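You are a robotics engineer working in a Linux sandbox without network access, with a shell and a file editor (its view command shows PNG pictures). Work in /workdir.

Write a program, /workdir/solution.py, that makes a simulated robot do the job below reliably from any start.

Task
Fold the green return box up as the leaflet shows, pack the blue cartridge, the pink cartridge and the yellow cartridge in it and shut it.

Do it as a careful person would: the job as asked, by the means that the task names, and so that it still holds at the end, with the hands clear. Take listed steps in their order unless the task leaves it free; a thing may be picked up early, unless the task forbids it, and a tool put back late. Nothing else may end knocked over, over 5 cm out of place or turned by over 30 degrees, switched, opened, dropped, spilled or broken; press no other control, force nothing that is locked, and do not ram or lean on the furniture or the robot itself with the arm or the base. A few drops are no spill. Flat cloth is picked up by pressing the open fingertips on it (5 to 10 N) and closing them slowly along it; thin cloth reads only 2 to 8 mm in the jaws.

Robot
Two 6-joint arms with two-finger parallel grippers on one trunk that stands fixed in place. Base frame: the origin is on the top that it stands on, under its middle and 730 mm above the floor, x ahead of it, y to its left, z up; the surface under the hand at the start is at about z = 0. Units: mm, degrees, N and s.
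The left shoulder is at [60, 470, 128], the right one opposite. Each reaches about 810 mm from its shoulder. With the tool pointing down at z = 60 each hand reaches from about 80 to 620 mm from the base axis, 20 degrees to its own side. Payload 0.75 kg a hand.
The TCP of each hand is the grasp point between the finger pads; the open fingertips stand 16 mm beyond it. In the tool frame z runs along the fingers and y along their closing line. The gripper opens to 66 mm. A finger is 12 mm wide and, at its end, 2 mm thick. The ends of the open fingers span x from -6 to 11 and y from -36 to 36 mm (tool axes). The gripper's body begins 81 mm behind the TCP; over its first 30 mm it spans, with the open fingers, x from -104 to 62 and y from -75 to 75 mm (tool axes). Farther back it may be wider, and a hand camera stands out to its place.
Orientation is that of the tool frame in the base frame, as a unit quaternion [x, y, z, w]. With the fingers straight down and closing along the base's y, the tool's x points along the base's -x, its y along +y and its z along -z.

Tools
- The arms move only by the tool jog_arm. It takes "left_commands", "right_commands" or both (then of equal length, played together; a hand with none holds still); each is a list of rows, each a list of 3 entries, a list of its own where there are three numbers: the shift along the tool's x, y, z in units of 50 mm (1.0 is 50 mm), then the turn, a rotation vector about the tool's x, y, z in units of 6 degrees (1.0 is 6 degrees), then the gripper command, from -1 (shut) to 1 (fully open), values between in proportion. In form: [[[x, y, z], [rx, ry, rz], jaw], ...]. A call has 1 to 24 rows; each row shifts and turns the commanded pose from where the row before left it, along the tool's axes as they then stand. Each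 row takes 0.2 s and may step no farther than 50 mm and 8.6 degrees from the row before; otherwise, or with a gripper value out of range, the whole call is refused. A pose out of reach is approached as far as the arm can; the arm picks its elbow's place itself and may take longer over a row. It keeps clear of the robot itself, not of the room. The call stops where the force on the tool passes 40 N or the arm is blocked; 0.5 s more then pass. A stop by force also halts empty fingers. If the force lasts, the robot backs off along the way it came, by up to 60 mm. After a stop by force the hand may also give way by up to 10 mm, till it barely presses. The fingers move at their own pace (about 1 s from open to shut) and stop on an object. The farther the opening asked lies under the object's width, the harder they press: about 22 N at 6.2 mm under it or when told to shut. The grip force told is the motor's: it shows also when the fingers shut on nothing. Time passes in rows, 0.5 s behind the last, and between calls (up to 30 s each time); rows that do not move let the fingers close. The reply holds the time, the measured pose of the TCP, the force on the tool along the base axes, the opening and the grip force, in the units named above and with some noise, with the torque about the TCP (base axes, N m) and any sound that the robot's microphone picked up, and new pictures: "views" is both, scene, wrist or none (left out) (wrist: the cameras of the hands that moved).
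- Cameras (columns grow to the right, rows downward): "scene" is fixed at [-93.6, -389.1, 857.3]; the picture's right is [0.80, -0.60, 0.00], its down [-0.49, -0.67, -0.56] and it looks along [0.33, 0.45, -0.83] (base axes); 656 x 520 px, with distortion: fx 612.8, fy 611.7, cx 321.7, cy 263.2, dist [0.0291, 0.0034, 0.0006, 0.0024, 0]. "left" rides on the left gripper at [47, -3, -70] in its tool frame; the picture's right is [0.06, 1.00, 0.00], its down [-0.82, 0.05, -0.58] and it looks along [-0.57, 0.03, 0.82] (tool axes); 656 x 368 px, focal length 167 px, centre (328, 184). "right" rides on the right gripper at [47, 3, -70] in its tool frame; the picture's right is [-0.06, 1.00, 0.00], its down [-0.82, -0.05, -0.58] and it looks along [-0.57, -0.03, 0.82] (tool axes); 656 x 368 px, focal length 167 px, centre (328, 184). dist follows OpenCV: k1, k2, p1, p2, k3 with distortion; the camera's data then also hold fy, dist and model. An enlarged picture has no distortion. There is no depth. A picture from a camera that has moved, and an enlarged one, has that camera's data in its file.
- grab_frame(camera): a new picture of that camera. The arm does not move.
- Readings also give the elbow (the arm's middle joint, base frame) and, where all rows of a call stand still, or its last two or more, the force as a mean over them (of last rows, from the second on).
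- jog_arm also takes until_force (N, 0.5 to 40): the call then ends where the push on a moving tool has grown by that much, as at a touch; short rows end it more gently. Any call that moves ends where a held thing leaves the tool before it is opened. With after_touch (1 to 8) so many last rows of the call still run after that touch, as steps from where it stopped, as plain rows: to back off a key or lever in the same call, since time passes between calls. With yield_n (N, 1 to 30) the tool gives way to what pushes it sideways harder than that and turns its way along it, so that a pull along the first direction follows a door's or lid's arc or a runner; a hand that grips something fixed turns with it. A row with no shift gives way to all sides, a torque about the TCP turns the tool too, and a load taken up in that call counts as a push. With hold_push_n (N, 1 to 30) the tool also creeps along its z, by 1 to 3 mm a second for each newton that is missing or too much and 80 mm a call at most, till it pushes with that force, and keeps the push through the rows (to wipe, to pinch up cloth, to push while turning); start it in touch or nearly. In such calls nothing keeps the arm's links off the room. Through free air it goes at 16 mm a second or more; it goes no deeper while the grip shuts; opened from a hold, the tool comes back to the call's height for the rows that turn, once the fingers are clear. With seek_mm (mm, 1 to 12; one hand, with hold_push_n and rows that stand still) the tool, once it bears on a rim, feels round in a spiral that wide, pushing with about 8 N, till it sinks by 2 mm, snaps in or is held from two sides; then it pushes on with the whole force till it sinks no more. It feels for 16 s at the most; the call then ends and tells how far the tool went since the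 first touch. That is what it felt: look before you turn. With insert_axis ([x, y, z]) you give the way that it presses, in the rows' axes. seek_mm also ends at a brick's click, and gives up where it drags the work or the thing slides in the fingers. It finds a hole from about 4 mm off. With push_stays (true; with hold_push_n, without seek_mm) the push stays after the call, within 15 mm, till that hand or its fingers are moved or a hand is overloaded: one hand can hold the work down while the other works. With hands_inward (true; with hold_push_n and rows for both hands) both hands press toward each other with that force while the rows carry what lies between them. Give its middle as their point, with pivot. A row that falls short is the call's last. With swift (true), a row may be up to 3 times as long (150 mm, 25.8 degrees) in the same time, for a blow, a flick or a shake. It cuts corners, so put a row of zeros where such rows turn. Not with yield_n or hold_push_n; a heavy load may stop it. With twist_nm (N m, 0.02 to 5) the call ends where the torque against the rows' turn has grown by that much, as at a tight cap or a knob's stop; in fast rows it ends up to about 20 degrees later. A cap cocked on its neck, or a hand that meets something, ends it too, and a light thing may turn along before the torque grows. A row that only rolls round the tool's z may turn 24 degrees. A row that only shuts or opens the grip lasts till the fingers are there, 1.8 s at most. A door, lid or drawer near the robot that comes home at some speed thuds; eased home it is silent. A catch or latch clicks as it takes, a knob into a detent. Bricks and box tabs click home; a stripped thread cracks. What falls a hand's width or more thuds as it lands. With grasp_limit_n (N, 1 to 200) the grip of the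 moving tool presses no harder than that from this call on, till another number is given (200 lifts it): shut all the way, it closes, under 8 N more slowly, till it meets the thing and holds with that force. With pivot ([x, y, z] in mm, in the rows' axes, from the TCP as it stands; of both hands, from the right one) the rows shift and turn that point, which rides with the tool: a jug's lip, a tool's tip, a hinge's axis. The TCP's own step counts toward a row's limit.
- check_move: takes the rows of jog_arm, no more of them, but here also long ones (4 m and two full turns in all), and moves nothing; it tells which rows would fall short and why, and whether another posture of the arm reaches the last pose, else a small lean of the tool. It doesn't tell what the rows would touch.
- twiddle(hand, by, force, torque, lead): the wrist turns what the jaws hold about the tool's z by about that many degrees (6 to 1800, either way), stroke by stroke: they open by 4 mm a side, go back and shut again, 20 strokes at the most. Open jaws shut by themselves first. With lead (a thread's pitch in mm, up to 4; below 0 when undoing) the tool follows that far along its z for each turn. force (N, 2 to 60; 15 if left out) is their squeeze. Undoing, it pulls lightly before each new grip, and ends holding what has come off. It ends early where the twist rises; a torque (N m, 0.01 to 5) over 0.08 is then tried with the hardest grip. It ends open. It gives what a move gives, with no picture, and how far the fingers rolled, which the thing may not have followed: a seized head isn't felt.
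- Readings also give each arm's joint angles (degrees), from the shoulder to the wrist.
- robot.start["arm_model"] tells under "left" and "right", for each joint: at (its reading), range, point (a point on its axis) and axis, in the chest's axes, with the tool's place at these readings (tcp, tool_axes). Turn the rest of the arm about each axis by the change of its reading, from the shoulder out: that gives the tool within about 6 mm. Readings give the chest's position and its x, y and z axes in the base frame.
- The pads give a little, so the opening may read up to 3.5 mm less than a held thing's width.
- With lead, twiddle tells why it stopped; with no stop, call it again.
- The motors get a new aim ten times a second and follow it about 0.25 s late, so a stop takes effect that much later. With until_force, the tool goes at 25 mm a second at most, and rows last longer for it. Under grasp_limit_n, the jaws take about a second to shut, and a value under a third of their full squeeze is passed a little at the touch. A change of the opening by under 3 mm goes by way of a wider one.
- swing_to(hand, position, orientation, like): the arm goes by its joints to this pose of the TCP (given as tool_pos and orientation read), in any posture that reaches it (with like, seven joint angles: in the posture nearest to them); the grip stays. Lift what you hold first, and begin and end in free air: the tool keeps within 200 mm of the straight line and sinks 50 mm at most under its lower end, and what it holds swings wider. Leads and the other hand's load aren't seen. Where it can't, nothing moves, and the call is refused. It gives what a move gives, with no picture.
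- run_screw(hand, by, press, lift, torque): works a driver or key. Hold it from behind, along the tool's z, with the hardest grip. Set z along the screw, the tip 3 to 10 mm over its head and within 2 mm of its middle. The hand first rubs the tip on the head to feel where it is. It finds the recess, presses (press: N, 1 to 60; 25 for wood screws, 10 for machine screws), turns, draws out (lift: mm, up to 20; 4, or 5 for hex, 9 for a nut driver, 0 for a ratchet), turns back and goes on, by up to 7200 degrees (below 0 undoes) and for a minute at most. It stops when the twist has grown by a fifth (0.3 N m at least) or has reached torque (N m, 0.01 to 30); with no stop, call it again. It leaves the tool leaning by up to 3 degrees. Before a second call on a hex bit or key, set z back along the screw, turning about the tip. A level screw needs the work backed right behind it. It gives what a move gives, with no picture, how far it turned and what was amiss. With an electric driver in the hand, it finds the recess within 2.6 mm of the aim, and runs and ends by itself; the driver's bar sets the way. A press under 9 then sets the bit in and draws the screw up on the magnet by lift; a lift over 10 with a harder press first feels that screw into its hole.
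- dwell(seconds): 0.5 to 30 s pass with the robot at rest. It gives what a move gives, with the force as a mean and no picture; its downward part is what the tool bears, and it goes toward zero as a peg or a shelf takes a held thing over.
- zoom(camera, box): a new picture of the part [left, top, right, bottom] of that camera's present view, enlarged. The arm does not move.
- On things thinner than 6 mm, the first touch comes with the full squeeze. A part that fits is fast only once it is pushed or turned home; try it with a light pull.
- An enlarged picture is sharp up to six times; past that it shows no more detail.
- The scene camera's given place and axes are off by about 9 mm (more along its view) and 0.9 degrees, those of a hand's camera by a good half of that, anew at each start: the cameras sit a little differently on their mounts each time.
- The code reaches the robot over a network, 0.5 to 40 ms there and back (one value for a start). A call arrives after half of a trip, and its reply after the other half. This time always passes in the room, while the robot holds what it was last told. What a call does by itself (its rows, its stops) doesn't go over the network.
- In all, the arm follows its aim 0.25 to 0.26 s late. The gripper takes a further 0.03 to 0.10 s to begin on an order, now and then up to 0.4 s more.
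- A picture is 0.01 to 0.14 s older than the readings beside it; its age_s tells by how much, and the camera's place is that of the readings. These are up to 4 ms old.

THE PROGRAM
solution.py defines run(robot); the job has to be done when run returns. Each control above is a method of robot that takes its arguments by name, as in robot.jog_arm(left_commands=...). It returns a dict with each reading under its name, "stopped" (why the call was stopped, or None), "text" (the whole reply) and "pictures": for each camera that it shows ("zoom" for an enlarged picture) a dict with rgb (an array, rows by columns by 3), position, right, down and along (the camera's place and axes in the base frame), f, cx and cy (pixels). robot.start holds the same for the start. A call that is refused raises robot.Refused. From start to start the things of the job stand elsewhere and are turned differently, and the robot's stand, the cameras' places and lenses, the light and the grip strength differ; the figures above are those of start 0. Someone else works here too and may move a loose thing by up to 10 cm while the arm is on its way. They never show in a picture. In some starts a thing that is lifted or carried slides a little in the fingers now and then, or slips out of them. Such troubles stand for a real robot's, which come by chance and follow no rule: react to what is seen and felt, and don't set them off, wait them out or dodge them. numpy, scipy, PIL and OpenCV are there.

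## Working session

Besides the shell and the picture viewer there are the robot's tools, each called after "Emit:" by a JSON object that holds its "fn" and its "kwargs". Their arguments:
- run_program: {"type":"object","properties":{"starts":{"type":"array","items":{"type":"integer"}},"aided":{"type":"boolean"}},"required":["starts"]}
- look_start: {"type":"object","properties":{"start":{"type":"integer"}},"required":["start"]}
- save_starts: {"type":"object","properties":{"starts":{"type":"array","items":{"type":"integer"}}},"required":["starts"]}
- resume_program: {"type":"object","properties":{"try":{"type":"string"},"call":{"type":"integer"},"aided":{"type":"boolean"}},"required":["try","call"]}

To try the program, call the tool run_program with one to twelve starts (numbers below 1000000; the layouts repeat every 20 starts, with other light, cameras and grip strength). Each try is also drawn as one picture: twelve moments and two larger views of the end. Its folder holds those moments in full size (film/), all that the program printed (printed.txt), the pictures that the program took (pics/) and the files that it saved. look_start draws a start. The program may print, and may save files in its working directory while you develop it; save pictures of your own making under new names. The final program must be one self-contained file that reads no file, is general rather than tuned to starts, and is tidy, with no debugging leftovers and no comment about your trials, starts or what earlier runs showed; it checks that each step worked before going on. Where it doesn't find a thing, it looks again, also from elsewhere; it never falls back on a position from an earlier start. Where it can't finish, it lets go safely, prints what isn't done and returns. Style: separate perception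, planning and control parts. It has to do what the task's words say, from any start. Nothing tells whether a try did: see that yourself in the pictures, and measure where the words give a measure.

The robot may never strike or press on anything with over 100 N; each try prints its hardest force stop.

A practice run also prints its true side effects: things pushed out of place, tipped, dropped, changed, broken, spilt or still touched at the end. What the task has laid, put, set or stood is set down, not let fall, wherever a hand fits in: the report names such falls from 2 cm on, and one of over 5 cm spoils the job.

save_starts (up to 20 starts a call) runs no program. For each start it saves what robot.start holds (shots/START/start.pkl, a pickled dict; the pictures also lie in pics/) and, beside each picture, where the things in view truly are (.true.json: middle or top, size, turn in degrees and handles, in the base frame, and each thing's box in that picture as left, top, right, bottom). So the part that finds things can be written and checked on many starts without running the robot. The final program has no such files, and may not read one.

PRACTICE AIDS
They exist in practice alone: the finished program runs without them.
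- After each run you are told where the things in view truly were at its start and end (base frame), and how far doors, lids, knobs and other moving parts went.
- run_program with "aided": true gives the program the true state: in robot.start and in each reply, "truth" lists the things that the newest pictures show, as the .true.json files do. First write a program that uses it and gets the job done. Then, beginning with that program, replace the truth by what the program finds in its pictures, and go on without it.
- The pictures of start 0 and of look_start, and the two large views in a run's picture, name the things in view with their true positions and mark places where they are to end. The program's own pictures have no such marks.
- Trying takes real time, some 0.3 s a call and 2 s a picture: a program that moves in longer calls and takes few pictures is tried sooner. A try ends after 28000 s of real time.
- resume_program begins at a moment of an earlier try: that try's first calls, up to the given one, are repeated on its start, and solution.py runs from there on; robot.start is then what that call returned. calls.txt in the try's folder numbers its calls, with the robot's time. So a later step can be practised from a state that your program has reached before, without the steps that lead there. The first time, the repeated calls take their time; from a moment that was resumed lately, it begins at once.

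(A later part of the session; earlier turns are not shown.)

Emit:
{"fn": "run_program", "kwargs": {"starts": [0,1,2,3,4,5,6,8,9,10,11,15], "aided": true}}

```text
start 0: the program ran to its end; ended at 1656 s after 1063 calls; force stops 1, the hardest at 40 N; side effects: none; picture: runs/066_start0/film.png
truly, at the start (base frame, mm): green return box middle [179.0, 153.0, 2.0], turned 6.0 degrees; blue cartridge middle [410.0, -207.0, 8.0], turned 98.0 degrees; green return box inside top [178.0, 155.0, 3.0], turned 6.0 degrees; pink cartridge middle [358.0, -98.0, 8.0], turned -127.0 degrees; yellow cartridge middle [194.0, -164.0, 8.0], turned 111.0 degrees; green return box right side middle [289.0, 165.0, 2.0], turned to -0.0 degrees (shut 90.0, open 0.0); green return box right front ear middle [298.0, 78.0, 2.0], turned to -0.0 degrees (shut 90.0, open 0.0); green return box right back ear middle [280.0, 252.0, 2.0], turned to 0.0 degrees (shut 90.0, open 0.0); leaflet middle [550.0, 201.0, 133.0], turned -88.0 degrees; green return box front wall middle [188.0, 63.0, 2.0], turned to -0.0 degrees (shut 90.0, open 0.0); green return box wall top middle [191.0, 31.0, 2.0], turned to -0.0 degrees (shut 90.0, open 0.0); green return box back wall middle [169.0, 244.0, 2.0], turned to -0.0 degrees (shut 90.0, open 0.0); green return box inner wall middle [195.0, -1.0, 2.0], turned to -0.0 degrees (shut 90.0, open 0.0); green return box right lid wing middle [257.0, 342.0, 2.0], turned to 0.0 degrees (shut 90.0, open 0.0); green return box lid middle [160.0, 329.0, 2.0], turned to -0.0 degrees (shut 90.0, open 0.0); green return box left side middle [69.0, 142.0, 2.0], turned to -0.0 degrees (shut 90.0, open 0.0)
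truly, at the end (base frame, mm): green return box middle [223.0, -71.0, 2.0], turned -1.0 degrees; green return box inside top [223.0, -69.0, 3.0], turned -1.0 degrees; guide post middle [219.0, 641.0, 43.0], turned 90.0 degrees; guide post middle [171.0, 641.0, 43.0], turned 90.0 degrees; green return box wall top middle [222.0, -129.0, 59.0], turned to 93.9 degrees (shut 90.0, open 0.0); guide post middle [219.0, 689.0, 43.0], turned 90.0 degrees; wing nut middle [285.0, 665.0, 12.0], turned -90.0 degrees; green return box front wall middle [222.0, -133.0, 31.0], turned to 89.5 degrees (shut 90.0, open 0.0); guide post middle [171.0, 689.0, 43.0], turned 90.0 degrees; green return box inner wall middle [222.0, -126.0, 30.0], turned to 85.4 degrees (shut 90.0, open 0.0); wing nut middle [340.0, 665.0, 12.0], turned -90.0 degrees; green return box lid flap middle [222.0, -121.0, 29.0], turned to 85.0 degrees (shut 90.0, open 0.0); green return box left front ear middle [170.0, -128.0, 31.0], turned to 89.6 degrees (shut 90.0, open 0.0); bale marker middle [400.0, 665.0, 9.0], turned -90.0 degrees; green return box lid middle [223.0, -64.0, 57.0], turned to 94.8 degrees (shut 90.0, open 0.0); leaflet middle [550.0, 201.0, 133.0], turned -88.0 degrees
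truly, parts that move: green return box right side turns from 90 (shut) to 0 (open) degrees: -0 at the start, -0 to 159.5 on the way, 89.9 at the end; green return box right front ear turns from 90 (shut) to 0 (open) degrees: -0 at the start, -73.2 to 145.6 on the way, 89.6 at the end; green return box right back ear turns from 90 (shut) to 0 (open) degrees: 0 at the start, -73.1 to 159.7 on the way, 90.5 at the end; green return box front wall turns from 90 (shut) to 0 (open) degrees: -0 at the start, -0.2 to 90.5 on the way, 89.5 at the end; green return box wall top turns from 90 (shut) to 0 (open) degrees: -0 at the start, -0.8 to 96.9 on the way, 93.9 at the end; green return box back wall turns from 90 (shut) to 0 (open) degrees: -0 at the start, -0.5 to 90.5 on the way, 88.1 at the end; green return box inner wall turns from 90 (shut) to 0 (open) degrees: -0 at the start, -0 to 109.1 on the way, 85.4 at the end; green return box right lid wing turns from 90 (shut) to 0 (open) degrees: 0 at the start, 0 to 163.8 on the way, 96.3 at the end
done

start 1: the program ran to its end; ended at 1516 s after 999 calls; force stops 0; side effects: none; picture: runs/066_start1/film.png
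truly, at the start (base frame, mm): green return box middle [263.0, 135.0, 2.0], turned 17.0 degrees; blue cartridge middle [178.0, -237.0, 8.0], turned 156.0 degrees; green return box inside top [263.0, 136.0, 3.0], turned 17.0 degrees; pink cartridge middle [350.0, -104.0, 8.0], turned 66.0 degrees; yellow cartridge middle [184.0, -110.0, 8.0], turned -118.0 degrees; green return box right front ear middle [395.0, 84.0, 2.0], turned to -0.0 degrees (shut 90.0, open 0.0); green return box right side middle [369.0, 168.0, 2.0], turned to -0.0 degrees (shut 90.0, open 0.0); green return box front wall middle [290.0, 48.0, 2.0], turned to -0.0 degrees (shut 90.0, open 0.0); green return box wall top middle [300.0, 17.0, 2.0], turned to -0.0 degrees (shut 90.0, open 0.0); green return box inner wall middle [309.0, -13.0, 2.0], turned to -0.0 degrees (shut 90.0, open 0.0); green return box right back ear middle [343.0, 251.0, 2.0], turned to 0.0 degrees (shut 90.0, open 0.0); green return box back wall middle [236.0, 221.0, 2.0], turned to -0.0 degrees (shut 90.0, open 0.0); green return box left front ear middle [184.0, 18.0, 2.0], turned to -0.0 degrees (shut 90.0, open 0.0); green return box left side middle [158.0, 102.0, 2.0], turned to -0.0 degrees (shut 90.0, open 0.0); leaflet middle [605.0, 168.0, 133.0], turned -93.0 degrees; green return box left back ear middle [132.0, 185.0, 2.0], turned to 0.0 degrees (shut 90.0, open 0.0)
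truly, at the end (base frame, mm): green return box middle [202.0, -66.0, 2.0], turned -4.0 degrees; green return box inside top [203.0, -64.0, 3.0], turned -4.0 degrees; guide post middle [269.0, 591.0, 43.0], turned 90.0 degrees; guide post middle [221.0, 591.0, 43.0], turned 90.0 degrees; guide post middle [269.0, 639.0, 43.0], turned 90.0 degrees; guide post middle [221.0, 639.0, 43.0], turned 90.0 degrees; wing nut middle [335.0, 615.0, 12.0], turned -90.0 degrees; wing nut middle [390.0, 615.0, 12.0], turned -90.0 degrees; green return box wall top middle [198.0, -124.0, 59.0], turned to 94.0 degrees (shut 90.0, open 0.0); green return box front wall middle [198.0, -128.0, 31.0], turned to 89.5 degrees (shut 90.0, open 0.0); bale marker middle [450.0, 615.0, 9.0], turned -90.0 degrees; green return box inner wall middle [199.0, -121.0, 30.0], turned to 85.3 degrees (shut 90.0, open 0.0); green return box lid flap middle [199.0, -116.0, 30.0], turned to 85.4 degrees (shut 90.0, open 0.0); green return box left front ear middle [146.0, -121.0, 31.0], turned to 89.6 degrees (shut 90.0, open 0.0); green return box right side middle [284.0, -72.0, 31.0], turned to 89.9 degrees (shut 90.0, open 0.0); green return box lid middle [203.0, -59.0, 57.0], turned to 94.4 degrees (shut 90.0, open 0.0)
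truly, parts that move: green return box right front ear turns from 90 (shut) to 0 (open) degrees: -0 at the start, -68.9 to 148.4 on the way, 89.6 at the end; green return box right side turns from 90 (shut) to 0 (open) degrees: -0 at the start, -0 to 158.2 on the way, 89.9 at the end; green return box front wall turns from 90 (shut) to 0 (open) degrees: -0 at the start, -0.2 to 90.5 on the way, 89.5 at the end; green return box wall top turns from 90 (shut) to 0 (open) degrees: -0 at the start, -0.8 to 97.1 on the way, 94 at the end; green return box inner wall turns from 90 (shut) to 0 (open) degrees: -0 at the start, -0 to 109.4 on the way, 85.3 at the end; green return box right back ear turns from 90 (shut) to 0 (open) degrees: 0 at the start, -68.9 to 158.7 on the way, 89.5 at the end; green return box back wall turns from 90 (shut) to 0 (open) degrees: -0 at the start, -0.7 to 90.5 on the way, 88 at the end; green return box left front ear turns from 90 (shut) to 0 (open) degrees: -0 at the start, -65.8 to 148.2 on the way, 89.6 at the end
done

start 2: the program ran to its end; ended at 1233 s after 788 calls; force stops 1, the hardest at 45 N; side effects: none; picture: runs/066_start2/film.png
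truly, at the start (base frame, mm): green return box middle [208.0, 85.0, 2.0], turned 50.0 degrees; blue cartridge middle [220.0, -245.0, 8.0], turned 104.0 degrees; green return box inside top [206.0, 86.0, 3.0], turned 50.0 degrees; pink cartridge middle [341.0, -148.0, 8.0], turned 17.0 degrees; yellow cartridge middle [535.0, -198.0, 8.0], turned -174.0 degrees; green return box right front ear middle [346.0, 114.0, 2.0], turned to -0.0 degrees (shut 90.0, open 0.0); green return box front wall middle [277.0, 27.0, 2.0], turned to -0.0 degrees (shut 90.0, open 0.0); green return box wall top middle [302.0, 6.0, 2.0], turned to -0.0 degrees (shut 90.0, open 0.0); green return box right side middle [279.0, 170.0, 2.0], turned to -0.0 degrees (shut 90.0, open 0.0); green return box inner wall middle [326.0, -14.0, 2.0], turned to -0.0 degrees (shut 90.0, open 0.0); leaflet middle [602.0, 117.0, 133.0], turned -89.0 degrees; green return box right back ear middle [211.0, 226.0, 2.0], turned to 0.0 degrees (shut 90.0, open 0.0); green return box left front ear middle [204.0, -56.0, 2.0], turned to -0.0 degrees (shut 90.0, open 0.0); green return box back wall middle [138.0, 144.0, 2.0], turned to -0.0 degrees (shut 90.0, open 0.0); green return box left side middle [137.0, 0.0, 2.0], turned to -0.0 degrees (shut 90.0, open 0.0); green return box left back ear middle [69.0, 57.0, 2.0], turned to 0.0 degrees (shut 90.0, open 0.0)
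truly, at the end (base frame, mm): green return box middle [210.0, 131.0, 2.0], turned 12.0 degrees; blue cartridge middle [220.0, -245.0, 8.0], turned 104.0 degrees; green return box inside top [210.0, 133.0, 3.0], turned 12.0 degrees; pink cartridge middle [426.0, -142.0, 8.0], turned 2.0 degrees; yellow cartridge middle [535.0, -198.0, 8.0], turned -174.0 degrees; green return box right lid wing middle [270.0, 326.0, 2.0], turned to 0.3 degrees (shut 90.0, open 0.0); guide post middle [269.0, 591.0, 43.0], turned 90.0 degrees; green return box lid flap middle [158.0, 383.0, 2.0], turned to 0.5 degrees (shut 90.0, open 0.0); guide post middle [221.0, 591.0, 43.0], turned 90.0 degrees; green return box lid middle [175.0, 304.0, 2.0], turned to -0.0 degrees (shut 90.0, open 0.0); green return box right back ear middle [250.0, 197.0, 31.0], turned to 93.3 degrees (shut 90.0, open 0.0); guide post middle [269.0, 639.0, 43.0], turned 90.0 degrees; guide post middle [221.0, 639.0, 43.0], turned 90.0 degrees; wing nut middle [335.0, 615.0, 12.0], turned -90.0 degrees; green return box back wall middle [192.0, 220.0, 2.0], turned to 0.0 degrees (shut 90.0, open 0.0); wing nut middle [390.0, 615.0, 12.0], turned -90.0 degrees
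truly, parts that move: green return box right front ear turns from 90 (shut) to 0 (open) degrees: -0 at the start, -42.2 to 150.5 on the way, 88.4 at the end; green return box front wall turns from 90 (shut) to 0 (open) degrees: -0 at the start, -3.6 to 90.4 on the way, 51.4 at the end; green return box wall top turns from 90 (shut) to 0 (open) degrees: -0 at the start, -0.5 to 96.5 on the way, 56.5 at the end; green return box right side turns from 90 (shut) to 0 (open) degrees: -0 at the start, -0 to 150.4 on the way, 89.6 at the end; green return box inner wall turns from 90 (shut) to 0 (open) degrees: -0 at the start, -0 to 60 on the way, 32.4 at the end; green return box right back ear turns from 90 (shut) to 0 (open) degrees: 0 at the start, -42.1 to 160.9 on the way, 93.3 at the end; green return box left front ear turns from 90 (shut) to 0 (open) degrees: -0 at the start, -55.9 to 162.2 on the way, 90 at the end; green return box back wall turns from 90 (shut) to 0 (open) degrees: -0 at the start, -0.7 to 3.3 on the way, 0 at the end
Stopped roll the front wall over the ears stopped in row 3 (right hand): the held thing left the tool; the commanded pose is now the measured one

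start 3: the program ran to its end; ended at 1003 s after 641 calls; force stops 0; side effects: none; picture: runs/066_start3/film.png
truly, at the start (base frame, mm): green return box middle [143.0, 134.0, 2.0], turned -21.0 degrees; blue cartridge middle [234.0, -64.0, 8.0], turned -19.0 degrees; green return box inside top [144.0, 135.0, 3.0], turned -21.0 degrees; pink cartridge middle [347.0, 15.0, 8.0], turned 167.0 degrees; yellow cartridge middle [217.0, -208.0, 8.0], turned 133.0 degrees; leaflet middle [514.0, 120.0, 133.0], turned -90.0 degrees; green return box right back ear middle [278.0, 177.0, 2.0], turned to 0.0 degrees (shut 90.0, open 0.0); green return box right lid wing middle [298.0, 267.0, 2.0], turned to 0.0 degrees (shut 90.0, open 0.0); green return box right side middle [247.0, 95.0, 2.0], turned to -0.0 degrees (shut 90.0, open 0.0); green return box back wall middle [175.0, 219.0, 2.0], turned to -0.0 degrees (shut 90.0, open 0.0); green return box lid middle [206.0, 299.0, 2.0], turned to -0.0 degrees (shut 90.0, open 0.0); green return box right front ear middle [216.0, 13.0, 2.0], turned to -0.0 degrees (shut 90.0, open 0.0); green return box lid flap middle [234.0, 374.0, 2.0], turned to -0.0 degrees (shut 90.0, open 0.0); green return box front wall middle [111.0, 49.0, 2.0], turned to -0.0 degrees (shut 90.0, open 0.0); green return box left lid wing middle [115.0, 336.0, 2.0], turned to 0.0 degrees (shut 90.0, open 0.0); green return box wall top middle [100.0, 19.0, 2.0], turned to -0.0 degrees (shut 90.0, open 0.0)
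truly, at the end (base frame, mm): green return box middle [231.0, 116.0, 2.0], turned -4.0 degrees; blue cartridge middle [415.0, -174.0, 8.0], turned 0.0 degrees; green return box inside top [232.0, 118.0, 3.0], turned -4.0 degrees; pink cartridge middle [417.0, -243.0, 8.0], turned -179.0 degrees; yellow cartridge middle [419.0, -349.0, 8.0], turned 0.0 degrees; green return box lid flap middle [249.0, 373.0, 2.0], turned to 0.3 degrees (shut 90.0, open 0.0); green return box lid middle [243.0, 292.0, 2.0], turned to -0.1 degrees (shut 90.0, open 0.0); guide post middle [169.0, 591.0, 43.0], turned 90.0 degrees; green return box right lid wing middle [341.0, 288.0, 2.0], turned to 0.2 degrees (shut 90.0, open 0.0); green return box left lid wing middle [146.0, 301.0, 2.0], turned to 0.4 degrees (shut 90.0, open 0.0); guide post middle [121.0, 591.0, 43.0], turned 90.0 degrees; wing nut middle [290.0, 615.0, 12.0], turned -90.0 degrees; wing nut middle [235.0, 615.0, 12.0], turned -90.0 degrees; guide post middle [169.0, 639.0, 43.0], turned 90.0 degrees; green return box back wall middle [238.0, 207.0, 2.0], turned to 0.1 degrees (shut 90.0, open 0.0); bale marker middle [350.0, 615.0, 9.0], turned -90.0 degrees
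truly, parts that move: green return box right back ear turns from 90 (shut) to 0 (open) degrees: 0 at the start, -69.7 to 161.2 on the way, 92 at the end; green return box right lid wing turns from 90 (shut) to 0 (open) degrees: 0 at the start, 0 to 0.3 on the way, 0.2 at the end; green return box right side turns from 90 (shut) to 0 (open) degrees: -0 at the start, -0 to 158.4 on the way, 89.8 at the end; green return box back wall turns from 90 (shut) to 0 (open) degrees: -0 at the start, -0.7 to 2.3 on the way, 0.1 at the end; green return box lid turns from 90 (shut) to 0 (open) degrees: -0 at the start, -0.3 to 1.9 on the way, -0.1 at the end; green return box right front ear turns from 90 (shut) to 0 (open) degrees: -0 at the start, -69.8 to 145.8 on the way, 87.2 at the end; green return box lid flap turns from 90 (shut) to 0 (open) degrees: -0 at the start, -0 to 0.3 on the way, 0.3 at the end; green return box front wall turns from 90 (shut) to 0 (open) degrees: -0 at the start, -0.4 to 90.5 on the way, 51.1 at the end
Stopped roll the front wall over the ears stopped in row 3 (right hand): the held thing left the tool; the commanded pose is now the measured one

start 4: the program ran to its end; ended at 1028 s after 657 calls; force stops 0; side effects: none; picture: runs/066_start4/film.png
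truly, at the start (base frame, mm): green return box middle [269.0, 260.0, 2.0], turned -24.0 degrees; blue cartridge middle [314.0, -14.0, 8.0], turned 104.0 degrees; green return box inside top [270.0, 262.0, 3.0], turned -24.0 degrees; pink cartridge middle [138.0, 5.0, 8.0], turned -15.0 degrees; yellow cartridge middle [293.0, -169.0, 8.0], turned 165.0 degrees; green return box right back ear middle [406.0, 294.0, 2.0], turned to 0.0 degrees (shut 90.0, open 0.0); green return box right lid wing middle [432.0, 383.0, 2.0], turned to 0.0 degrees (shut 90.0, open 0.0); green return box back wall middle [306.0, 343.0, 2.0], turned to -0.0 degrees (shut 90.0, open 0.0); green return box lid middle [342.0, 421.0, 2.0], turned to -0.0 degrees (shut 90.0, open 0.0); green return box right side middle [370.0, 214.0, 2.0], turned to -0.0 degrees (shut 90.0, open 0.0); green return box right front ear middle [333.0, 135.0, 2.0], turned to -0.0 degrees (shut 90.0, open 0.0); green return box lid flap middle [375.0, 494.0, 2.0], turned to -0.0 degrees (shut 90.0, open 0.0); leaflet middle [588.0, 192.0, 133.0], turned -92.0 degrees; green return box inner wall middle [205.0, 119.0, 2.0], turned to -0.0 degrees (shut 90.0, open 0.0); green return box left lid wing middle [254.0, 464.0, 2.0], turned to 0.0 degrees (shut 90.0, open 0.0); green return box left back ear middle [204.0, 385.0, 2.0], turned to 0.0 degrees (shut 90.0, open 0.0)
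truly, at the end (base frame, mm): green return box middle [264.0, 26.0, 2.0], turned -5.0 degrees; blue cartridge middle [412.0, -46.0, 8.0], turned 90.0 degrees; green return box inside top [265.0, 28.0, 3.0], turned -5.0 degrees; pink cartridge middle [409.0, -148.0, 8.0], turned -1.0 degrees; yellow cartridge middle [408.0, -217.0, 8.0], turned 180.0 degrees; green return box lid flap middle [289.0, 282.0, 2.0], turned to 0.4 degrees (shut 90.0, open 0.0); green return box lid middle [281.0, 202.0, 2.0], turned to -0.3 degrees (shut 90.0, open 0.0); green return box left lid wing middle [184.0, 214.0, 2.0], turned to 0.3 degrees (shut 90.0, open 0.0); green return box right lid wing middle [379.0, 195.0, 2.0], turned to 0.5 degrees (shut 90.0, open 0.0); guide post middle [269.0, 691.0, 43.0], turned 90.0 degrees; guide post middle [221.0, 691.0, 43.0], turned 90.0 degrees; green return box back wall middle [273.0, 117.0, 2.0], turned to 0.2 degrees (shut 90.0, open 0.0); guide post middle [269.0, 739.0, 43.0], turned 90.0 degrees; green return box left back ear middle [218.0, 88.0, 31.0], turned to 92.2 degrees (shut 90.0, open 0.0); guide post middle [221.0, 739.0, 43.0], turned 90.0 degrees; wing nut middle [335.0, 715.0, 12.0], turned -90.0 degrees
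truly, parts that move: green return box right back ear turns from 90 (shut) to 0 (open) degrees: 0 at the start, -73.5 to 160.3 on the way, 93.6 at the end; green return box right lid wing turns from 90 (shut) to 0 (open) degrees: 0 at the start, 0 to 0.8 on the way, 0.5 at the end; green return box back wall turns from 90 (shut) to 0 (open) degrees: -0 at the start, -0.8 to 2.1 on the way, 0.2 at the end; green return box lid turns from 90 (shut) to 0 (open) degrees: -0 at the start, -0.3 to 1.7 on the way, -0.3 at the end; green return box right side turns from 90 (shut) to 0 (open) degrees: -0 at the start, -0 to 159.6 on the way, 90 at the end; green return box right front ear turns from 90 (shut) to 0 (open) degrees: -0 at the start, -73.5 to 145 on the way, 89.3 at the end; green return box lid flap turns from 90 (shut) to 0 (open) degrees: -0 at the start, -0 to 0.4 on the way, 0.4 at the end; green return box inner wall turns from 90 (shut) to 0 (open) degrees: -0 at the start, -0 to 61.2 on the way, 44.2 at the end
Stopped roll the front wall over the ears stopped in row 3 (right hand): the held thing left the tool; the commanded pose is now the measured one

start 5: the program ran to its end; ended at 1105 s after 708 calls; force stops 0; side effects: ink box front is still touched; ink box inner is still touched; picture: runs/066_start5/film.png
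truly, at the start (base frame, mm): green return box middle [170.0, 244.0, 2.0], turned -27.0 degrees; blue cartridge middle [109.0, -15.0, 8.0], turned 76.0 degrees; green return box inside top [171.0, 245.0, 3.0], turned -27.0 degrees; pink cartridge middle [340.0, 45.0, 8.0], turned -50.0 degrees; yellow cartridge middle [393.0, -133.0, 8.0], turned 39.0 degrees; green return box right front ear middle [229.0, 116.0, 2.0], turned to -0.0 degrees (shut 90.0, open 0.0); green return box right lid wing middle [338.0, 360.0, 2.0], turned to 0.0 degrees (shut 90.0, open 0.0); green return box lid middle [249.0, 401.0, 2.0], turned to -0.0 degrees (shut 90.0, open 0.0); green return box right side middle [269.0, 194.0, 2.0], turned to -0.0 degrees (shut 90.0, open 0.0); green return box lid flap middle [285.0, 473.0, 2.0], turned to -0.0 degrees (shut 90.0, open 0.0); green return box right back ear middle [308.0, 272.0, 2.0], turned to 0.0 degrees (shut 90.0, open 0.0); green return box back wall middle [211.0, 325.0, 2.0], turned to -0.0 degrees (shut 90.0, open 0.0); green return box inner wall middle [100.0, 105.0, 2.0], turned to -0.0 degrees (shut 90.0, open 0.0); green return box wall top middle [115.0, 134.0, 2.0], turned to -0.0 degrees (shut 90.0, open 0.0); green return box front wall middle [129.0, 162.0, 2.0], turned to -0.0 degrees (shut 90.0, open 0.0); green return box left lid wing middle [163.0, 448.0, 2.0], turned to 0.0 degrees (shut 90.0, open 0.0)
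truly, at the end (base frame, mm): green return box middle [253.0, -365.0, 223.0], turned -1.0 degrees; blue cartridge middle [416.0, -36.0, 8.0], turned -88.0 degrees; green return box inside top [253.0, -364.0, 225.0], turned -1.0 degrees; pink cartridge middle [456.0, 69.0, 8.0], turned 91.0 degrees; yellow cartridge middle [393.0, -133.0, 8.0], turned 39.0 degrees; green return box inner wall middle [252.0, -410.0, 257.0], turned to 77.7 degrees (shut 90.0, open 0.0); green return box front wall middle [252.0, -431.0, 247.0], turned to 87.1 degrees (shut 90.0, open 0.0); green return box wall top middle [252.0, -432.0, 277.0], turned to 69.3 degrees (shut 90.0, open 0.0); green return box right side middle [334.0, -369.0, 251.0], turned to 90.1 degrees (shut 90.0, open 0.0); green return box left side middle [172.0, -367.0, 254.0], turned to 89.9 degrees (shut 90.0, open 0.0); green return box right back ear middle [306.0, -312.0, 256.0], turned to 92.9 degrees (shut 90.0, open 0.0); green return box left back ear middle [201.0, -315.0, 258.0], turned to 101.6 degrees (shut 90.0, open 0.0); green return box back wall middle [254.0, -275.0, 230.0], turned to -1.7 degrees (shut 90.0, open 0.0); green return box lid middle [255.0, -189.0, 234.0], turned to -1.0 degrees (shut 90.0, open 0.0); green return box right lid wing middle [353.0, -188.0, 233.0], turned to 0.5 degrees (shut 90.0, open 0.0); green return box left lid wing middle [158.0, -185.0, 236.0], turned to 0.3 degrees (shut 90.0, open 0.0)
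truly, parts that move: green return box right front ear turns from 90 (shut) to 0 (open) degrees: -0 at the start, -72.2 to 149.7 on the way, 89.5 at the end; green return box right lid wing turns from 90 (shut) to 0 (open) degrees: 0 at the start, 0 to 0.8 on the way, 0.5 at the end; green return box lid turns from 90 (shut) to 0 (open) degrees: -0 at the start, -1.3 to 0.9 on the way, -1 at the end; green return box right side turns from 90 (shut) to 0 (open) degrees: -0 at the start, -0 to 159.2 on the way, 90.1 at the end; green return box lid flap turns from 90 (shut) to 0 (open) degrees: -0 at the start, -0 to 0.8 on the way, 0.8 at the end; green return box right back ear turns from 90 (shut) to 0 (open) degrees: 0 at the start, -72.2 to 159.7 on the way, 92.9 at the end; green return box back wall turns from 90 (shut) to 0 (open) degrees: -0 at the start, -2.4 to 2.4 on the way, -1.7 at the end; green return box inner wall turns from 90 (shut) to 0 (open) degrees: -0 at the start, -0 to 77.7 on the way, 77.7 at the end
Stopped roll the front wall over the ears the box does not show as expected

start 6: the program ran to its end; ended at 1668 s after 1099 calls; force stops 2, the hardest at 50 N; side effects: none; picture: runs/066_start6/film.png
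truly, at the start (base frame, mm): green return box middle [251.0, 197.0, 2.0], turned -153.0 degrees; blue cartridge middle [179.0, -54.0, 8.0], turned 145.0 degrees; green return box inside top [252.0, 195.0, 3.0], turned -153.0 degrees; pink cartridge middle [449.0, -160.0, 8.0], turned 108.0 degrees; yellow cartridge middle [306.0, -235.0, 8.0], turned 64.0 degrees; green return box lid flap middle [369.0, -32.0, 2.0], turned to -0.0 degrees (shut 90.0, open 0.0); green return box right lid wing middle [246.0, -7.0, 2.0], turned to 0.0 degrees (shut 90.0, open 0.0); green return box lid middle [332.0, 40.0, 2.0], turned to -0.0 degrees (shut 90.0, open 0.0); green return box back wall middle [293.0, 116.0, 2.0], turned to -0.0 degrees (shut 90.0, open 0.0); green return box left side middle [349.0, 247.0, 2.0], turned to -0.0 degrees (shut 90.0, open 0.0); green return box left back ear middle [389.0, 169.0, 2.0], turned to 0.0 degrees (shut 90.0, open 0.0); green return box front wall middle [209.0, 277.0, 2.0], turned to -0.0 degrees (shut 90.0, open 0.0); green return box left front ear middle [309.0, 325.0, 2.0], turned to -0.0 degrees (shut 90.0, open 0.0); green return box left lid wing middle [420.0, 82.0, 2.0], turned to 0.0 degrees (shut 90.0, open 0.0); green return box right side middle [153.0, 146.0, 2.0], turned to -0.0 degrees (shut 90.0, open 0.0); green return box wall top middle [194.0, 306.0, 2.0], turned to -0.0 degrees (shut 90.0, open 0.0)
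truly, at the end (base frame, mm): green return box middle [231.0, 74.0, 2.0], turned -179.0 degrees; green return box inside top [231.0, 72.0, 3.0], turned -179.0 degrees; guide post middle [221.0, 591.0, 43.0], turned 90.0 degrees; green return box wall top middle [230.0, 133.0, 59.0], turned to 93.9 degrees (shut 90.0, open 0.0); green return box front wall middle [230.0, 136.0, 31.0], turned to 89.5 degrees (shut 90.0, open 0.0); green return box inner wall middle [230.0, 129.0, 30.0], turned to 85.4 degrees (shut 90.0, open 0.0); green return box lid flap middle [230.0, 124.0, 30.0], turned to 85.1 degrees (shut 90.0, open 0.0); green return box right front ear middle [178.0, 132.0, 31.0], turned to 89.6 degrees (shut 90.0, open 0.0); green return box lid middle [231.0, 67.0, 57.0], turned to 94.7 degrees (shut 90.0, open 0.0); green return box left side middle [312.0, 75.0, 31.0], turned to 91.0 degrees (shut 90.0, open 0.0); green return box left lid wing middle [306.0, 70.0, 36.0], turned to 94.5 degrees (shut 90.0, open 0.0); green return box right lid wing middle [156.0, 68.0, 36.0], turned to 94.9 degrees (shut 90.0, open 0.0); green return box right side middle [149.0, 73.0, 31.0], turned to 89.8 degrees (shut 90.0, open 0.0)
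truly, parts that move: green return box lid flap turns from 90 (shut) to 0 (open) degrees: -0 at the start, -0 to 120.7 on the way, 85.1 at the end; green return box right lid wing turns from 90 (shut) to 0 (open) degrees: 0 at the start, 0 to 159.8 on the way, 94.9 at the end; green return box lid turns from 90 (shut) to 0 (open) degrees: -0 at the start, -0.3 to 95 on the way, 94.7 at the end; green return box back wall turns from 90 (shut) to 0 (open) degrees: -0 at the start, -0.8 to 90.5 on the way, 88 at the end; green return box left side turns from 90 (shut) to 0 (open) degrees: -0 at the start, -0 to 159 on the way, 91 at the end; green return box left back ear turns from 90 (shut) to 0 (open) degrees: 0 at the start, -71.7 to 158.8 on the way, 89.9 at the end; green return box front wall turns from 90 (shut) to 0 (open) degrees: -0 at the start, -1.6 to 90.5 on the way, 89.5 at the end; green return box left front ear turns from 90 (shut) to 0 (open) degrees: -0 at the start, -71.8 to 151.4 on the way, 89.6 at the end
done

start 8: the program ran to its end; ended at 177 s after 119 calls; force stops 0; side effects: none; picture: runs/066_start8/film.png
truly, at the start (base frame, mm): green return box middle [297.0, 162.0, 2.0], turned -6.0 degrees; blue cartridge middle [301.0, -99.0, 8.0], turned -115.0 degrees; green return box inside top [297.0, 164.0, 3.0], turned -6.0 degrees; pink cartridge middle [100.0, -127.0, 8.0], turned 77.0 degrees; yellow cartridge middle [481.0, -157.0, 8.0], turned -130.0 degrees; green return box back wall middle [306.0, 253.0, 2.0], turned to -0.0 degrees (shut 90.0, open 0.0); green return box right back ear middle [416.0, 238.0, 2.0], turned to 0.0 degrees (shut 90.0, open 0.0); green return box inner wall middle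 [281.0, 8.0, 2.0], turned to -0.0 degrees (shut 90.0, open 0.0); green return box right side middle [407.0, 151.0, 2.0], turned to -0.0 degrees (shut 90.0, open 0.0); leaflet middle [572.0, 243.0, 133.0], turned -77.0 degrees; green return box wall top middle [284.0, 40.0, 2.0], turned to -0.0 degrees (shut 90.0, open 0.0); green return box lid middle [315.0, 338.0, 2.0], turned to -0.0 degrees (shut 90.0, open 0.0); green return box right lid wing middle [413.0, 330.0, 2.0], turned to 0.0 degrees (shut 90.0, open 0.0); green return box right front ear middle [398.0, 64.0, 2.0], turned to -0.0 degrees (shut 90.0, open 0.0); green return box front wall middle [287.0, 72.0, 2.0], turned to -0.0 degrees (shut 90.0, open 0.0); green return box left back ear middle [196.0, 261.0, 2.0], turned to 0.0 degrees (shut 90.0, open 0.0)
truly, at the end (base frame, mm): green return box middle [237.0, 94.0, 2.0], turned -2.0 degrees; blue cartridge middle [413.0, -103.0, 8.0], turned -179.0 degrees; green return box inside top [237.0, 96.0, 3.0], turned -2.0 degrees; pink cartridge middle [100.0, -127.0, 8.0], turned 77.0 degrees; yellow cartridge middle [481.0, -157.0, 8.0], turned -130.0 degrees; green return box lid middle [242.0, 270.0, 2.0], turned to 0.0 degrees (shut 90.0, open 0.0); green return box right lid wing middle [340.0, 270.0, 2.0], turned to 0.1 degrees (shut 90.0, open 0.0); guide post middle [269.0, 641.0, 43.0], turned 90.0 degrees; guide post middle [221.0, 641.0, 43.0], turned 90.0 degrees; green return box back wall middle [240.0, 185.0, 2.0], turned to -0.0 degrees (shut 90.0, open 0.0); guide post middle [269.0, 689.0, 43.0], turned 90.0 degrees; guide post middle [221.0, 689.0, 43.0], turned 90.0 degrees; green return box right back ear middle [350.0, 178.0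, 2.0], turned to 0.0 degrees (shut 90.0, open 0.0); wing nut middle [335.0, 665.0, 12.0], turned -90.0 degrees; wing nut middle [390.0, 665.0, 12.0], turned -90.0 degrees; leaflet middle [572.0, 243.0, 133.0], turned -77.0 degrees
truly, parts that move: green return box back wall turns from 90 (shut) to 0 (open) degrees: -0 at the start, -0 to -0 on the way, -0 at the end; green return box right back ear turns from 90 (shut) to 0 (open) degrees: 0 at the start, 0 to 0 on the way, 0 at the end; green return box inner wall turns from 90 (shut) to 0 (open) degrees: -0 at the start, -0 to 0.1 on the way, 0.1 at the end; green return box right side turns from 90 (shut) to 0 (open) degrees: -0 at the start, -0 to -0 on the way, 0 at the end; green return box wall top turns from 90 (shut) to 0 (open) degrees: -0 at the start, -0.1 to -0 on the way, -0.1 at the end; green return box lid turns from 90 (shut) to 0 (open) degrees: -0 at the start, -0 to -0 on the way, 0 at the end; green return box right lid wing turns from 90 (shut) to 0 (open) degrees: 0 at the start, 0 to 0.1 on the way, 0.1 at the end; green return box right front ear turns from 90 (shut) to 0 (open) degrees: -0 at the start, -0 to -0 on the way, 0 at the end
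Stopped lay the blank ready the box does not show as expected

start 9: the program ran to its end; ended at 928 s after 577 calls; force stops 0; side effects: none; picture: runs/066_start9/film.png
truly, at the start (base frame, mm): green return box middle [288.0, 145.0, 2.0], turned -12.0 degrees; blue cartridge middle [138.0, -47.0, 8.0], turned 5.0 degrees; green return box inside top [288.0, 147.0, 3.0], turned -12.0 degrees; pink cartridge middle [329.0, -310.0, 8.0], turned -168.0 degrees; yellow cartridge middle [185.0, -206.0, 8.0], turned 171.0 degrees; green return box right side middle [396.0, 122.0, 2.0], turned to -0.0 degrees (shut 90.0, open 0.0); green return box right front ear middle [378.0, 37.0, 2.0], turned to -0.0 degrees (shut 90.0, open 0.0); green return box front wall middle [269.0, 57.0, 2.0], turned to -0.0 degrees (shut 90.0, open 0.0); green return box wall top middle [262.0, 25.0, 2.0], turned to -0.0 degrees (shut 90.0, open 0.0); green return box inner wall middle [255.0, -6.0, 2.0], turned to -0.0 degrees (shut 90.0, open 0.0); green return box right back ear middle [414.0, 208.0, 2.0], turned to 0.0 degrees (shut 90.0, open 0.0); green return box back wall middle [307.0, 234.0, 2.0], turned to -0.0 degrees (shut 90.0, open 0.0); leaflet middle [566.0, 114.0, 133.0], turned -102.0 degrees; green return box left side middle [179.0, 168.0, 2.0], turned to -0.0 degrees (shut 90.0, open 0.0); green return box left front ear middle [161.0, 83.0, 2.0], turned to -0.0 degrees (shut 90.0, open 0.0); green return box left back ear middle [198.0, 254.0, 2.0], turned to 0.0 degrees (shut 90.0, open 0.0)
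truly, at the end (base frame, mm): green return box middle [231.0, 105.0, 2.0], turned -1.0 degrees; blue cartridge middle [419.0, -175.0, 8.0], turned 0.0 degrees; green return box inside top [231.0, 106.0, 3.0], turned -1.0 degrees; pink cartridge middle [329.0, -310.0, 8.0], turned -168.0 degrees; yellow cartridge middle [418.0, -242.0, 8.0], turned -180.0 degrees; guide post middle [269.0, 541.0, 43.0], turned 90.0 degrees; guide post middle [221.0, 541.0, 43.0], turned 90.0 degrees; green return box lid flap middle [238.0, 361.0, 2.0], turned to 0.1 degrees (shut 90.0, open 0.0); guide post middle [269.0, 589.0, 43.0], turned 90.0 degrees; guide post middle [221.0, 589.0, 43.0], turned 90.0 degrees; green return box lid middle [235.0, 281.0, 2.0], turned to -0.0 degrees (shut 90.0, open 0.0); green return box right lid wing middle [333.0, 281.0, 2.0], turned to 0.2 degrees (shut 90.0, open 0.0); wing nut middle [335.0, 565.0, 12.0], turned -90.0 degrees; green return box left lid wing middle [138.0, 286.0, 2.0], turned to 0.3 degrees (shut 90.0, open 0.0); wing nut middle [390.0, 565.0, 12.0], turned -90.0 degrees; green return box back wall middle [233.0, 195.0, 2.0], turned to -0.0 degrees (shut 90.0, open 0.0)
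truly, parts that move: green return box right side turns from 90 (shut) to 0 (open) degrees: -0 at the start, -0 to 158.5 on the way, 89.9 at the end; green return box right front ear turns from 90 (shut) to 0 (open) degrees: -0 at the start, -69.6 to 147.4 on the way, 87.2 at the end; green return box front wall turns from 90 (shut) to 0 (open) degrees: -0 at the start, -0.4 to 90.4 on the way, 51 at the end; green return box wall top turns from 90 (shut) to 0 (open) degrees: -0 at the start, -0.3 to 96.8 on the way, 56.6 at the end; green return box inner wall turns from 90 (shut) to 0 (open) degrees: -0 at the start, -0 to 60.8 on the way, 36.9 at the end; green return box right back ear turns from 90 (shut) to 0 (open) degrees: 0 at the start, -69.5 to 158.9 on the way, 91.7 at the end; green return box back wall turns from 90 (shut) to 0 (open) degrees: -0 at the start, -0.7 to 1.2 on the way, -0 at the end; green return box left side turns from 90 (shut) to 0 (open) degrees: -0 at the start, -0 to 157.8 on the way, 89.9 at the end
Stopped roll the front wall over the ears stopped in row 3 (right hand): the held thing left the tool; the commanded pose is now the measured one

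start 10: the program ran to its end; ended at 1818 s after 1138 calls; force stops 1, the hardest at 40 N; side effects: none; picture: runs/066_start10/film.png
truly, at the start (base frame, mm): green return box middle [146.0, 195.0, 2.0], turned 22.0 degrees; blue cartridge middle [137.0, -206.0, 8.0], turned 113.0 degrees; green return box inside top [145.0, 196.0, 3.0], turned 22.0 degrees; pink cartridge middle [268.0, -20.0, 8.0], turned 158.0 degrees; yellow cartridge middle [174.0, -74.0, 8.0], turned 20.0 degrees; green return box inner wall middle [205.0, 51.0, 2.0], turned to -0.0 degrees (shut 90.0, open 0.0); green return box wall top middle [192.0, 81.0, 2.0], turned to -0.0 degrees (shut 90.0, open 0.0); leaflet middle [448.0, 250.0, 133.0], turned -92.0 degrees; green return box front wall middle [180.0, 111.0, 2.0], turned to -0.0 degrees (shut 90.0, open 0.0); green return box right front ear middle [281.0, 155.0, 2.0], turned to -0.0 degrees (shut 90.0, open 0.0); green return box left front ear middle [77.0, 72.0, 2.0], turned to -0.0 degrees (shut 90.0, open 0.0); green return box right side middle [249.0, 236.0, 2.0], turned to -0.0 degrees (shut 90.0, open 0.0); green return box right back ear middle [215.0, 317.0, 2.0], turned to 0.0 degrees (shut 90.0, open 0.0); green return box left side middle [44.0, 153.0, 2.0], turned to -0.0 degrees (shut 90.0, open 0.0); green return box right lid wing middle [169.0, 397.0, 2.0], turned to 0.0 degrees (shut 90.0, open 0.0); green return box back wall middle [112.0, 279.0, 2.0], turned to -0.0 degrees (shut 90.0, open 0.0)
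truly, at the end (base frame, mm): green return box middle [219.0, -63.0, 2.0], turned -1.0 degrees; green return box inside top [219.0, -61.0, 3.0], turned -1.0 degrees; leaflet middle [448.0, 250.0, 133.0], turned -92.0 degrees; guide post middle [119.0, 641.0, 43.0], turned 90.0 degrees; green return box wall top middle [219.0, -122.0, 59.0], turned to 93.9 degrees (shut 90.0, open 0.0); wing nut middle [240.0, 665.0, 12.0], turned -90.0 degrees; bale marker middle [300.0, 665.0, 9.0], turned -90.0 degrees; wing nut middle [185.0, 665.0, 12.0], turned -90.0 degrees; green return box front wall middle [219.0, -125.0, 31.0], turned to 89.5 degrees (shut 90.0, open 0.0); green return box inner wall middle [219.0, -118.0, 30.0], turned to 85.4 degrees (shut 90.0, open 0.0); green return box lid flap middle [219.0, -113.0, 31.0], turned to 85.8 degrees (shut 90.0, open 0.0); guide post middle [119.0, 689.0, 43.0], turned 90.0 degrees; green return box lid middle [220.0, -56.0, 57.0], turned to 94.1 degrees (shut 90.0, open 0.0); green return box right side middle [301.0, -64.0, 31.0], turned to 89.8 degrees (shut 90.0, open 0.0); green return box right lid wing middle [295.0, -59.0, 37.0], turned to 94.6 degrees (shut 90.0, open 0.0); green return box left lid wing middle [143.0, -57.0, 37.0], turned to 92.1 degrees (shut 90.0, open 0.0)
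truly, parts that move: green return box inner wall turns from 90 (shut) to 0 (open) degrees: -0 at the start, -0 to 109 on the way, 85.4 at the end; green return box wall top turns from 90 (shut) to 0 (open) degrees: -0 at the start, -0.8 to 97.7 on the way, 93.9 at the end; green return box front wall turns from 90 (shut) to 0 (open) degrees: -0 at the start, -0.2 to 90.5 on the way, 89.5 at the end; green return box right front ear turns from 90 (shut) to 0 (open) degrees: -0 at the start, -63.9 to 147 on the way, 89.6 at the end; green return box left front ear turns from 90 (shut) to 0 (open) degrees: -0 at the start, -60.6 to 145.8 on the way, 89.6 at the end; green return box right side turns from 90 (shut) to 0 (open) degrees: -0 at the start, -0 to 156.4 on the way, 89.8 at the end; green return box right back ear turns from 90 (shut) to 0 (open) degrees: 0 at the start, -63.9 to 159.5 on the way, 90 at the end; green return box left side turns from 90 (shut) to 0 (open) degrees: -0 at the start, -0 to 155.6 on the way, 91.1 at the end
done

start 11: the program ran to its end; ended at 1036 s after 649 calls; force stops 0; side effects: none; picture: runs/066_start11/film.png
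truly, at the start (base frame, mm): green return box middle [260.0, 186.0, 2.0], turned 4.0 degrees; blue cartridge middle [184.0, -15.0, 8.0], turned 140.0 degrees; green return box inside top [260.0, 188.0, 3.0], turned 4.0 degrees; pink cartridge middle [377.0, -103.0, 8.0], turned 21.0 degrees; yellow cartridge middle [377.0, -188.0, 8.0], turned -173.0 degrees; green return box right side middle [371.0, 194.0, 2.0], turned to -0.0 degrees (shut 90.0, open 0.0); green return box right back ear middle [364.0, 281.0, 2.0], turned to 0.0 degrees (shut 90.0, open 0.0); green return box right front ear middle [377.0, 107.0, 2.0], turned to -0.0 degrees (shut 90.0, open 0.0); green return box back wall middle [254.0, 276.0, 2.0], turned to -0.0 degrees (shut 90.0, open 0.0); green return box front wall middle [267.0, 95.0, 2.0], turned to -0.0 degrees (shut 90.0, open 0.0); leaflet middle [582.0, 293.0, 133.0], turned -96.0 degrees; green return box right lid wing middle [345.0, 372.0, 2.0], turned to 0.0 degrees (shut 90.0, open 0.0); green return box wall top middle [269.0, 63.0, 2.0], turned to -0.0 degrees (shut 90.0, open 0.0); green return box inner wall middle [272.0, 31.0, 2.0], turned to -0.0 degrees (shut 90.0, open 0.0); green return box lid middle [247.0, 362.0, 2.0], turned to -0.0 degrees (shut 90.0, open 0.0); green return box left side middle [150.0, 178.0, 2.0], turned to -0.0 degrees (shut 90.0, open 0.0)
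truly, at the end (base frame, mm): green return box middle [249.0, 116.0, 2.0], turned 5.0 degrees; blue cartridge middle [492.0, -109.0, 8.0], turned 0.0 degrees; green return box inside top [249.0, 118.0, 3.0], turned 5.0 degrees; pink cartridge middle [490.0, -180.0, 8.0], turned 0.0 degrees; yellow cartridge middle [377.0, -188.0, 8.0], turned -173.0 degrees; green return box lid flap middle [225.0, 372.0, 2.0], turned to 0.5 degrees (shut 90.0, open 0.0); green return box right lid wing middle [329.0, 304.0, 2.0], turned to 0.2 degrees (shut 90.0, open 0.0); green return box lid middle [232.0, 292.0, 2.0], turned to -0.1 degrees (shut 90.0, open 0.0); green return box left lid wing middle [135.0, 285.0, 2.0], turned to 0.4 degrees (shut 90.0, open 0.0); green return box right back ear middle [295.0, 178.0, 31.0], turned to 92.1 degrees (shut 90.0, open 0.0); green return box back wall middle [240.0, 207.0, 2.0], turned to 0.1 degrees (shut 90.0, open 0.0); green return box left back ear middle [192.0, 169.0, 31.0], turned to 91.5 degrees (shut 90.0, open 0.0); guide post middle [269.0, 691.0, 43.0], turned 90.0 degrees; guide post middle [221.0, 691.0, 43.0], turned 90.0 degrees; green return box right side middle [330.0, 124.0, 31.0], turned to 90.0 degrees (shut 90.0, open 0.0); leaflet middle [582.0, 293.0, 133.0], turned -96.0 degrees
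truly, parts that move: green return box right side turns from 90 (shut) to 0 (open) degrees: -0 at the start, -0 to 160.8 on the way, 90 at the end; green return box right back ear turns from 90 (shut) to 0 (open) degrees: 0 at the start, -77.5 to 162.5 on the way, 92.1 at the end; green return box right front ear turns from 90 (shut) to 0 (open) degrees: -0 at the start, -77.5 to 147.6 on the way, 87.3 at the end; green return box back wall turns from 90 (shut) to 0 (open) degrees: -0 at the start, -0.7 to 2.8 on the way, 0.1 at the end; green return box front wall turns from 90 (shut) to 0 (open) degrees: -0 at the start, -0.2 to 90.5 on the way, 51.6 at the end; green return box right lid wing turns from 90 (shut) to 0 (open) degrees: 0 at the start, 0 to 0.2 on the way, 0.2 at the end; green return box wall top turns from 90 (shut) to 0 (open) degrees: -0 at the start, -1 to 97 on the way, 57.1 at the end; green return box inner wall turns from 90 (shut) to 0 (open) degrees: -0 at the start, -0 to 61.7 on the way, 40.9 at the end
Stopped roll the front wall over the ears stopped in row 3 (right hand): the held thing left the tool; the commanded pose is now the measured one

start 15: the program ran to its end; ended at 1160 s after 700 calls; force stops 0; side effects: none; picture: runs/066_start15/film.png
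truly, at the start (base frame, mm): green return box middle [88.0, 271.0, 2.0], turned 0.0 degrees; blue cartridge middle [124.0, -195.0, 8.0], turned -71.0 degrees; green return box inside top [88.0, 272.0, 3.0], turned 0.0 degrees; pink cartridge middle [228.0, -219.0, 8.0], turned -2.0 degrees; yellow cartridge middle [152.0, -39.0, 8.0], turned 16.0 degrees; leaflet middle [423.0, 99.0, 133.0], turned -98.0 degrees; green return box right side middle [199.0, 270.0, 2.0], turned to -0.0 degrees (shut 90.0, open 0.0); green return box right front ear middle [198.0, 183.0, 2.0], turned to -0.0 degrees (shut 90.0, open 0.0); green return box right back ear middle [199.0, 358.0, 2.0], turned to 0.0 degrees (shut 90.0, open 0.0); green return box right lid wing middle [186.0, 450.0, 2.0], turned to 0.0 degrees (shut 90.0, open 0.0); green return box front wall middle [88.0, 180.0, 2.0], turned to -0.0 degrees (shut 90.0, open 0.0); green return box wall top middle [87.0, 147.0, 2.0], turned to -0.0 degrees (shut 90.0, open 0.0); green return box back wall middle [88.0, 361.0, 2.0], turned to -0.0 degrees (shut 90.0, open 0.0); green return box inner wall middle [87.0, 115.0, 2.0], turned to -0.0 degrees (shut 90.0, open 0.0); green return box lid middle [88.0, 447.0, 2.0], turned to -0.0 degrees (shut 90.0, open 0.0)
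truly, at the end (base frame, mm): green return box middle [183.0, 29.0, 2.0], turned 9.0 degrees; blue cartridge middle [424.0, -315.0, 8.0], turned -180.0 degrees; green return box inside top [183.0, 31.0, 3.0], turned 9.0 degrees; pink cartridge middle [427.0, -387.0, 8.0], turned 1.0 degrees; yellow cartridge middle [419.0, -213.0, 8.0], turned -1.0 degrees; green return box lid flap middle [145.0, 283.0, 2.0], turned to 0.5 degrees (shut 90.0, open 0.0); green return box right lid wing middle [253.0, 221.0, 2.0], turned to 0.3 degrees (shut 90.0, open 0.0); green return box lid middle [157.0, 203.0, 2.0], turned to -0.0 degrees (shut 90.0, open 0.0); guide post middle [119.0, 641.0, 43.0], turned 90.0 degrees; bale marker middle [300.0, 665.0, 9.0], turned -90.0 degrees; wing nut middle [240.0, 665.0, 12.0], turned -90.0 degrees; guide post middle [71.0, 641.0, 43.0], turned 90.0 degrees; leaflet middle [423.0, 99.0, 133.0], turned -98.0 degrees; guide post middle [119.0, 689.0, 43.0], turned 90.0 degrees; green return box right back ear middle [226.0, 93.0, 31.0], turned to 91.9 degrees (shut 90.0, open 0.0); green return box left lid wing middle [60.0, 191.0, 2.0], turned to 0.3 degrees (shut 90.0, open 0.0)
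truly, parts that move: green return box right side turns from 90 (shut) to 0 (open) degrees: -0 at the start, -0 to 152 on the way, 89.7 at the end; green return box right front ear turns from 90 (shut) to 0 (open) degrees: -0 at the start, -48.6 to 151.1 on the way, 88.6 at the end; green return box right back ear turns from 90 (shut) to 0 (open) degrees: 0 at the start, -48.5 to 157.1 on the way, 91.9 at the end; green return box right lid wing turns from 90 (shut) to 0 (open) degrees: 0 at the start, 0 to 0.4 on the way, 0.3 at the end; green return box front wall turns from 90 (shut) to 0 (open) degrees: -0 at the start, -0.3 to 90.4 on the way, 51.7 at the end; green return box wall top turns from 90 (shut) to 0 (open) degrees: -0 at the start, -0.7 to 96.7 on the way, 56.9 at the end; green return box back wall turns from 90 (shut) to 0 (open) degrees: -0 at the start, -0.7 to 1.8 on the way, -0 at the end; green return box inner wall turns from 90 (shut) to 0 (open) degrees: -0 at the start, -0 to 49.4 on the way, 30.3 at the end
Stopped roll the front wall over the ears stopped in row 3 (right hand): the held thing left the tool; the commanded pose is now the measured one
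```

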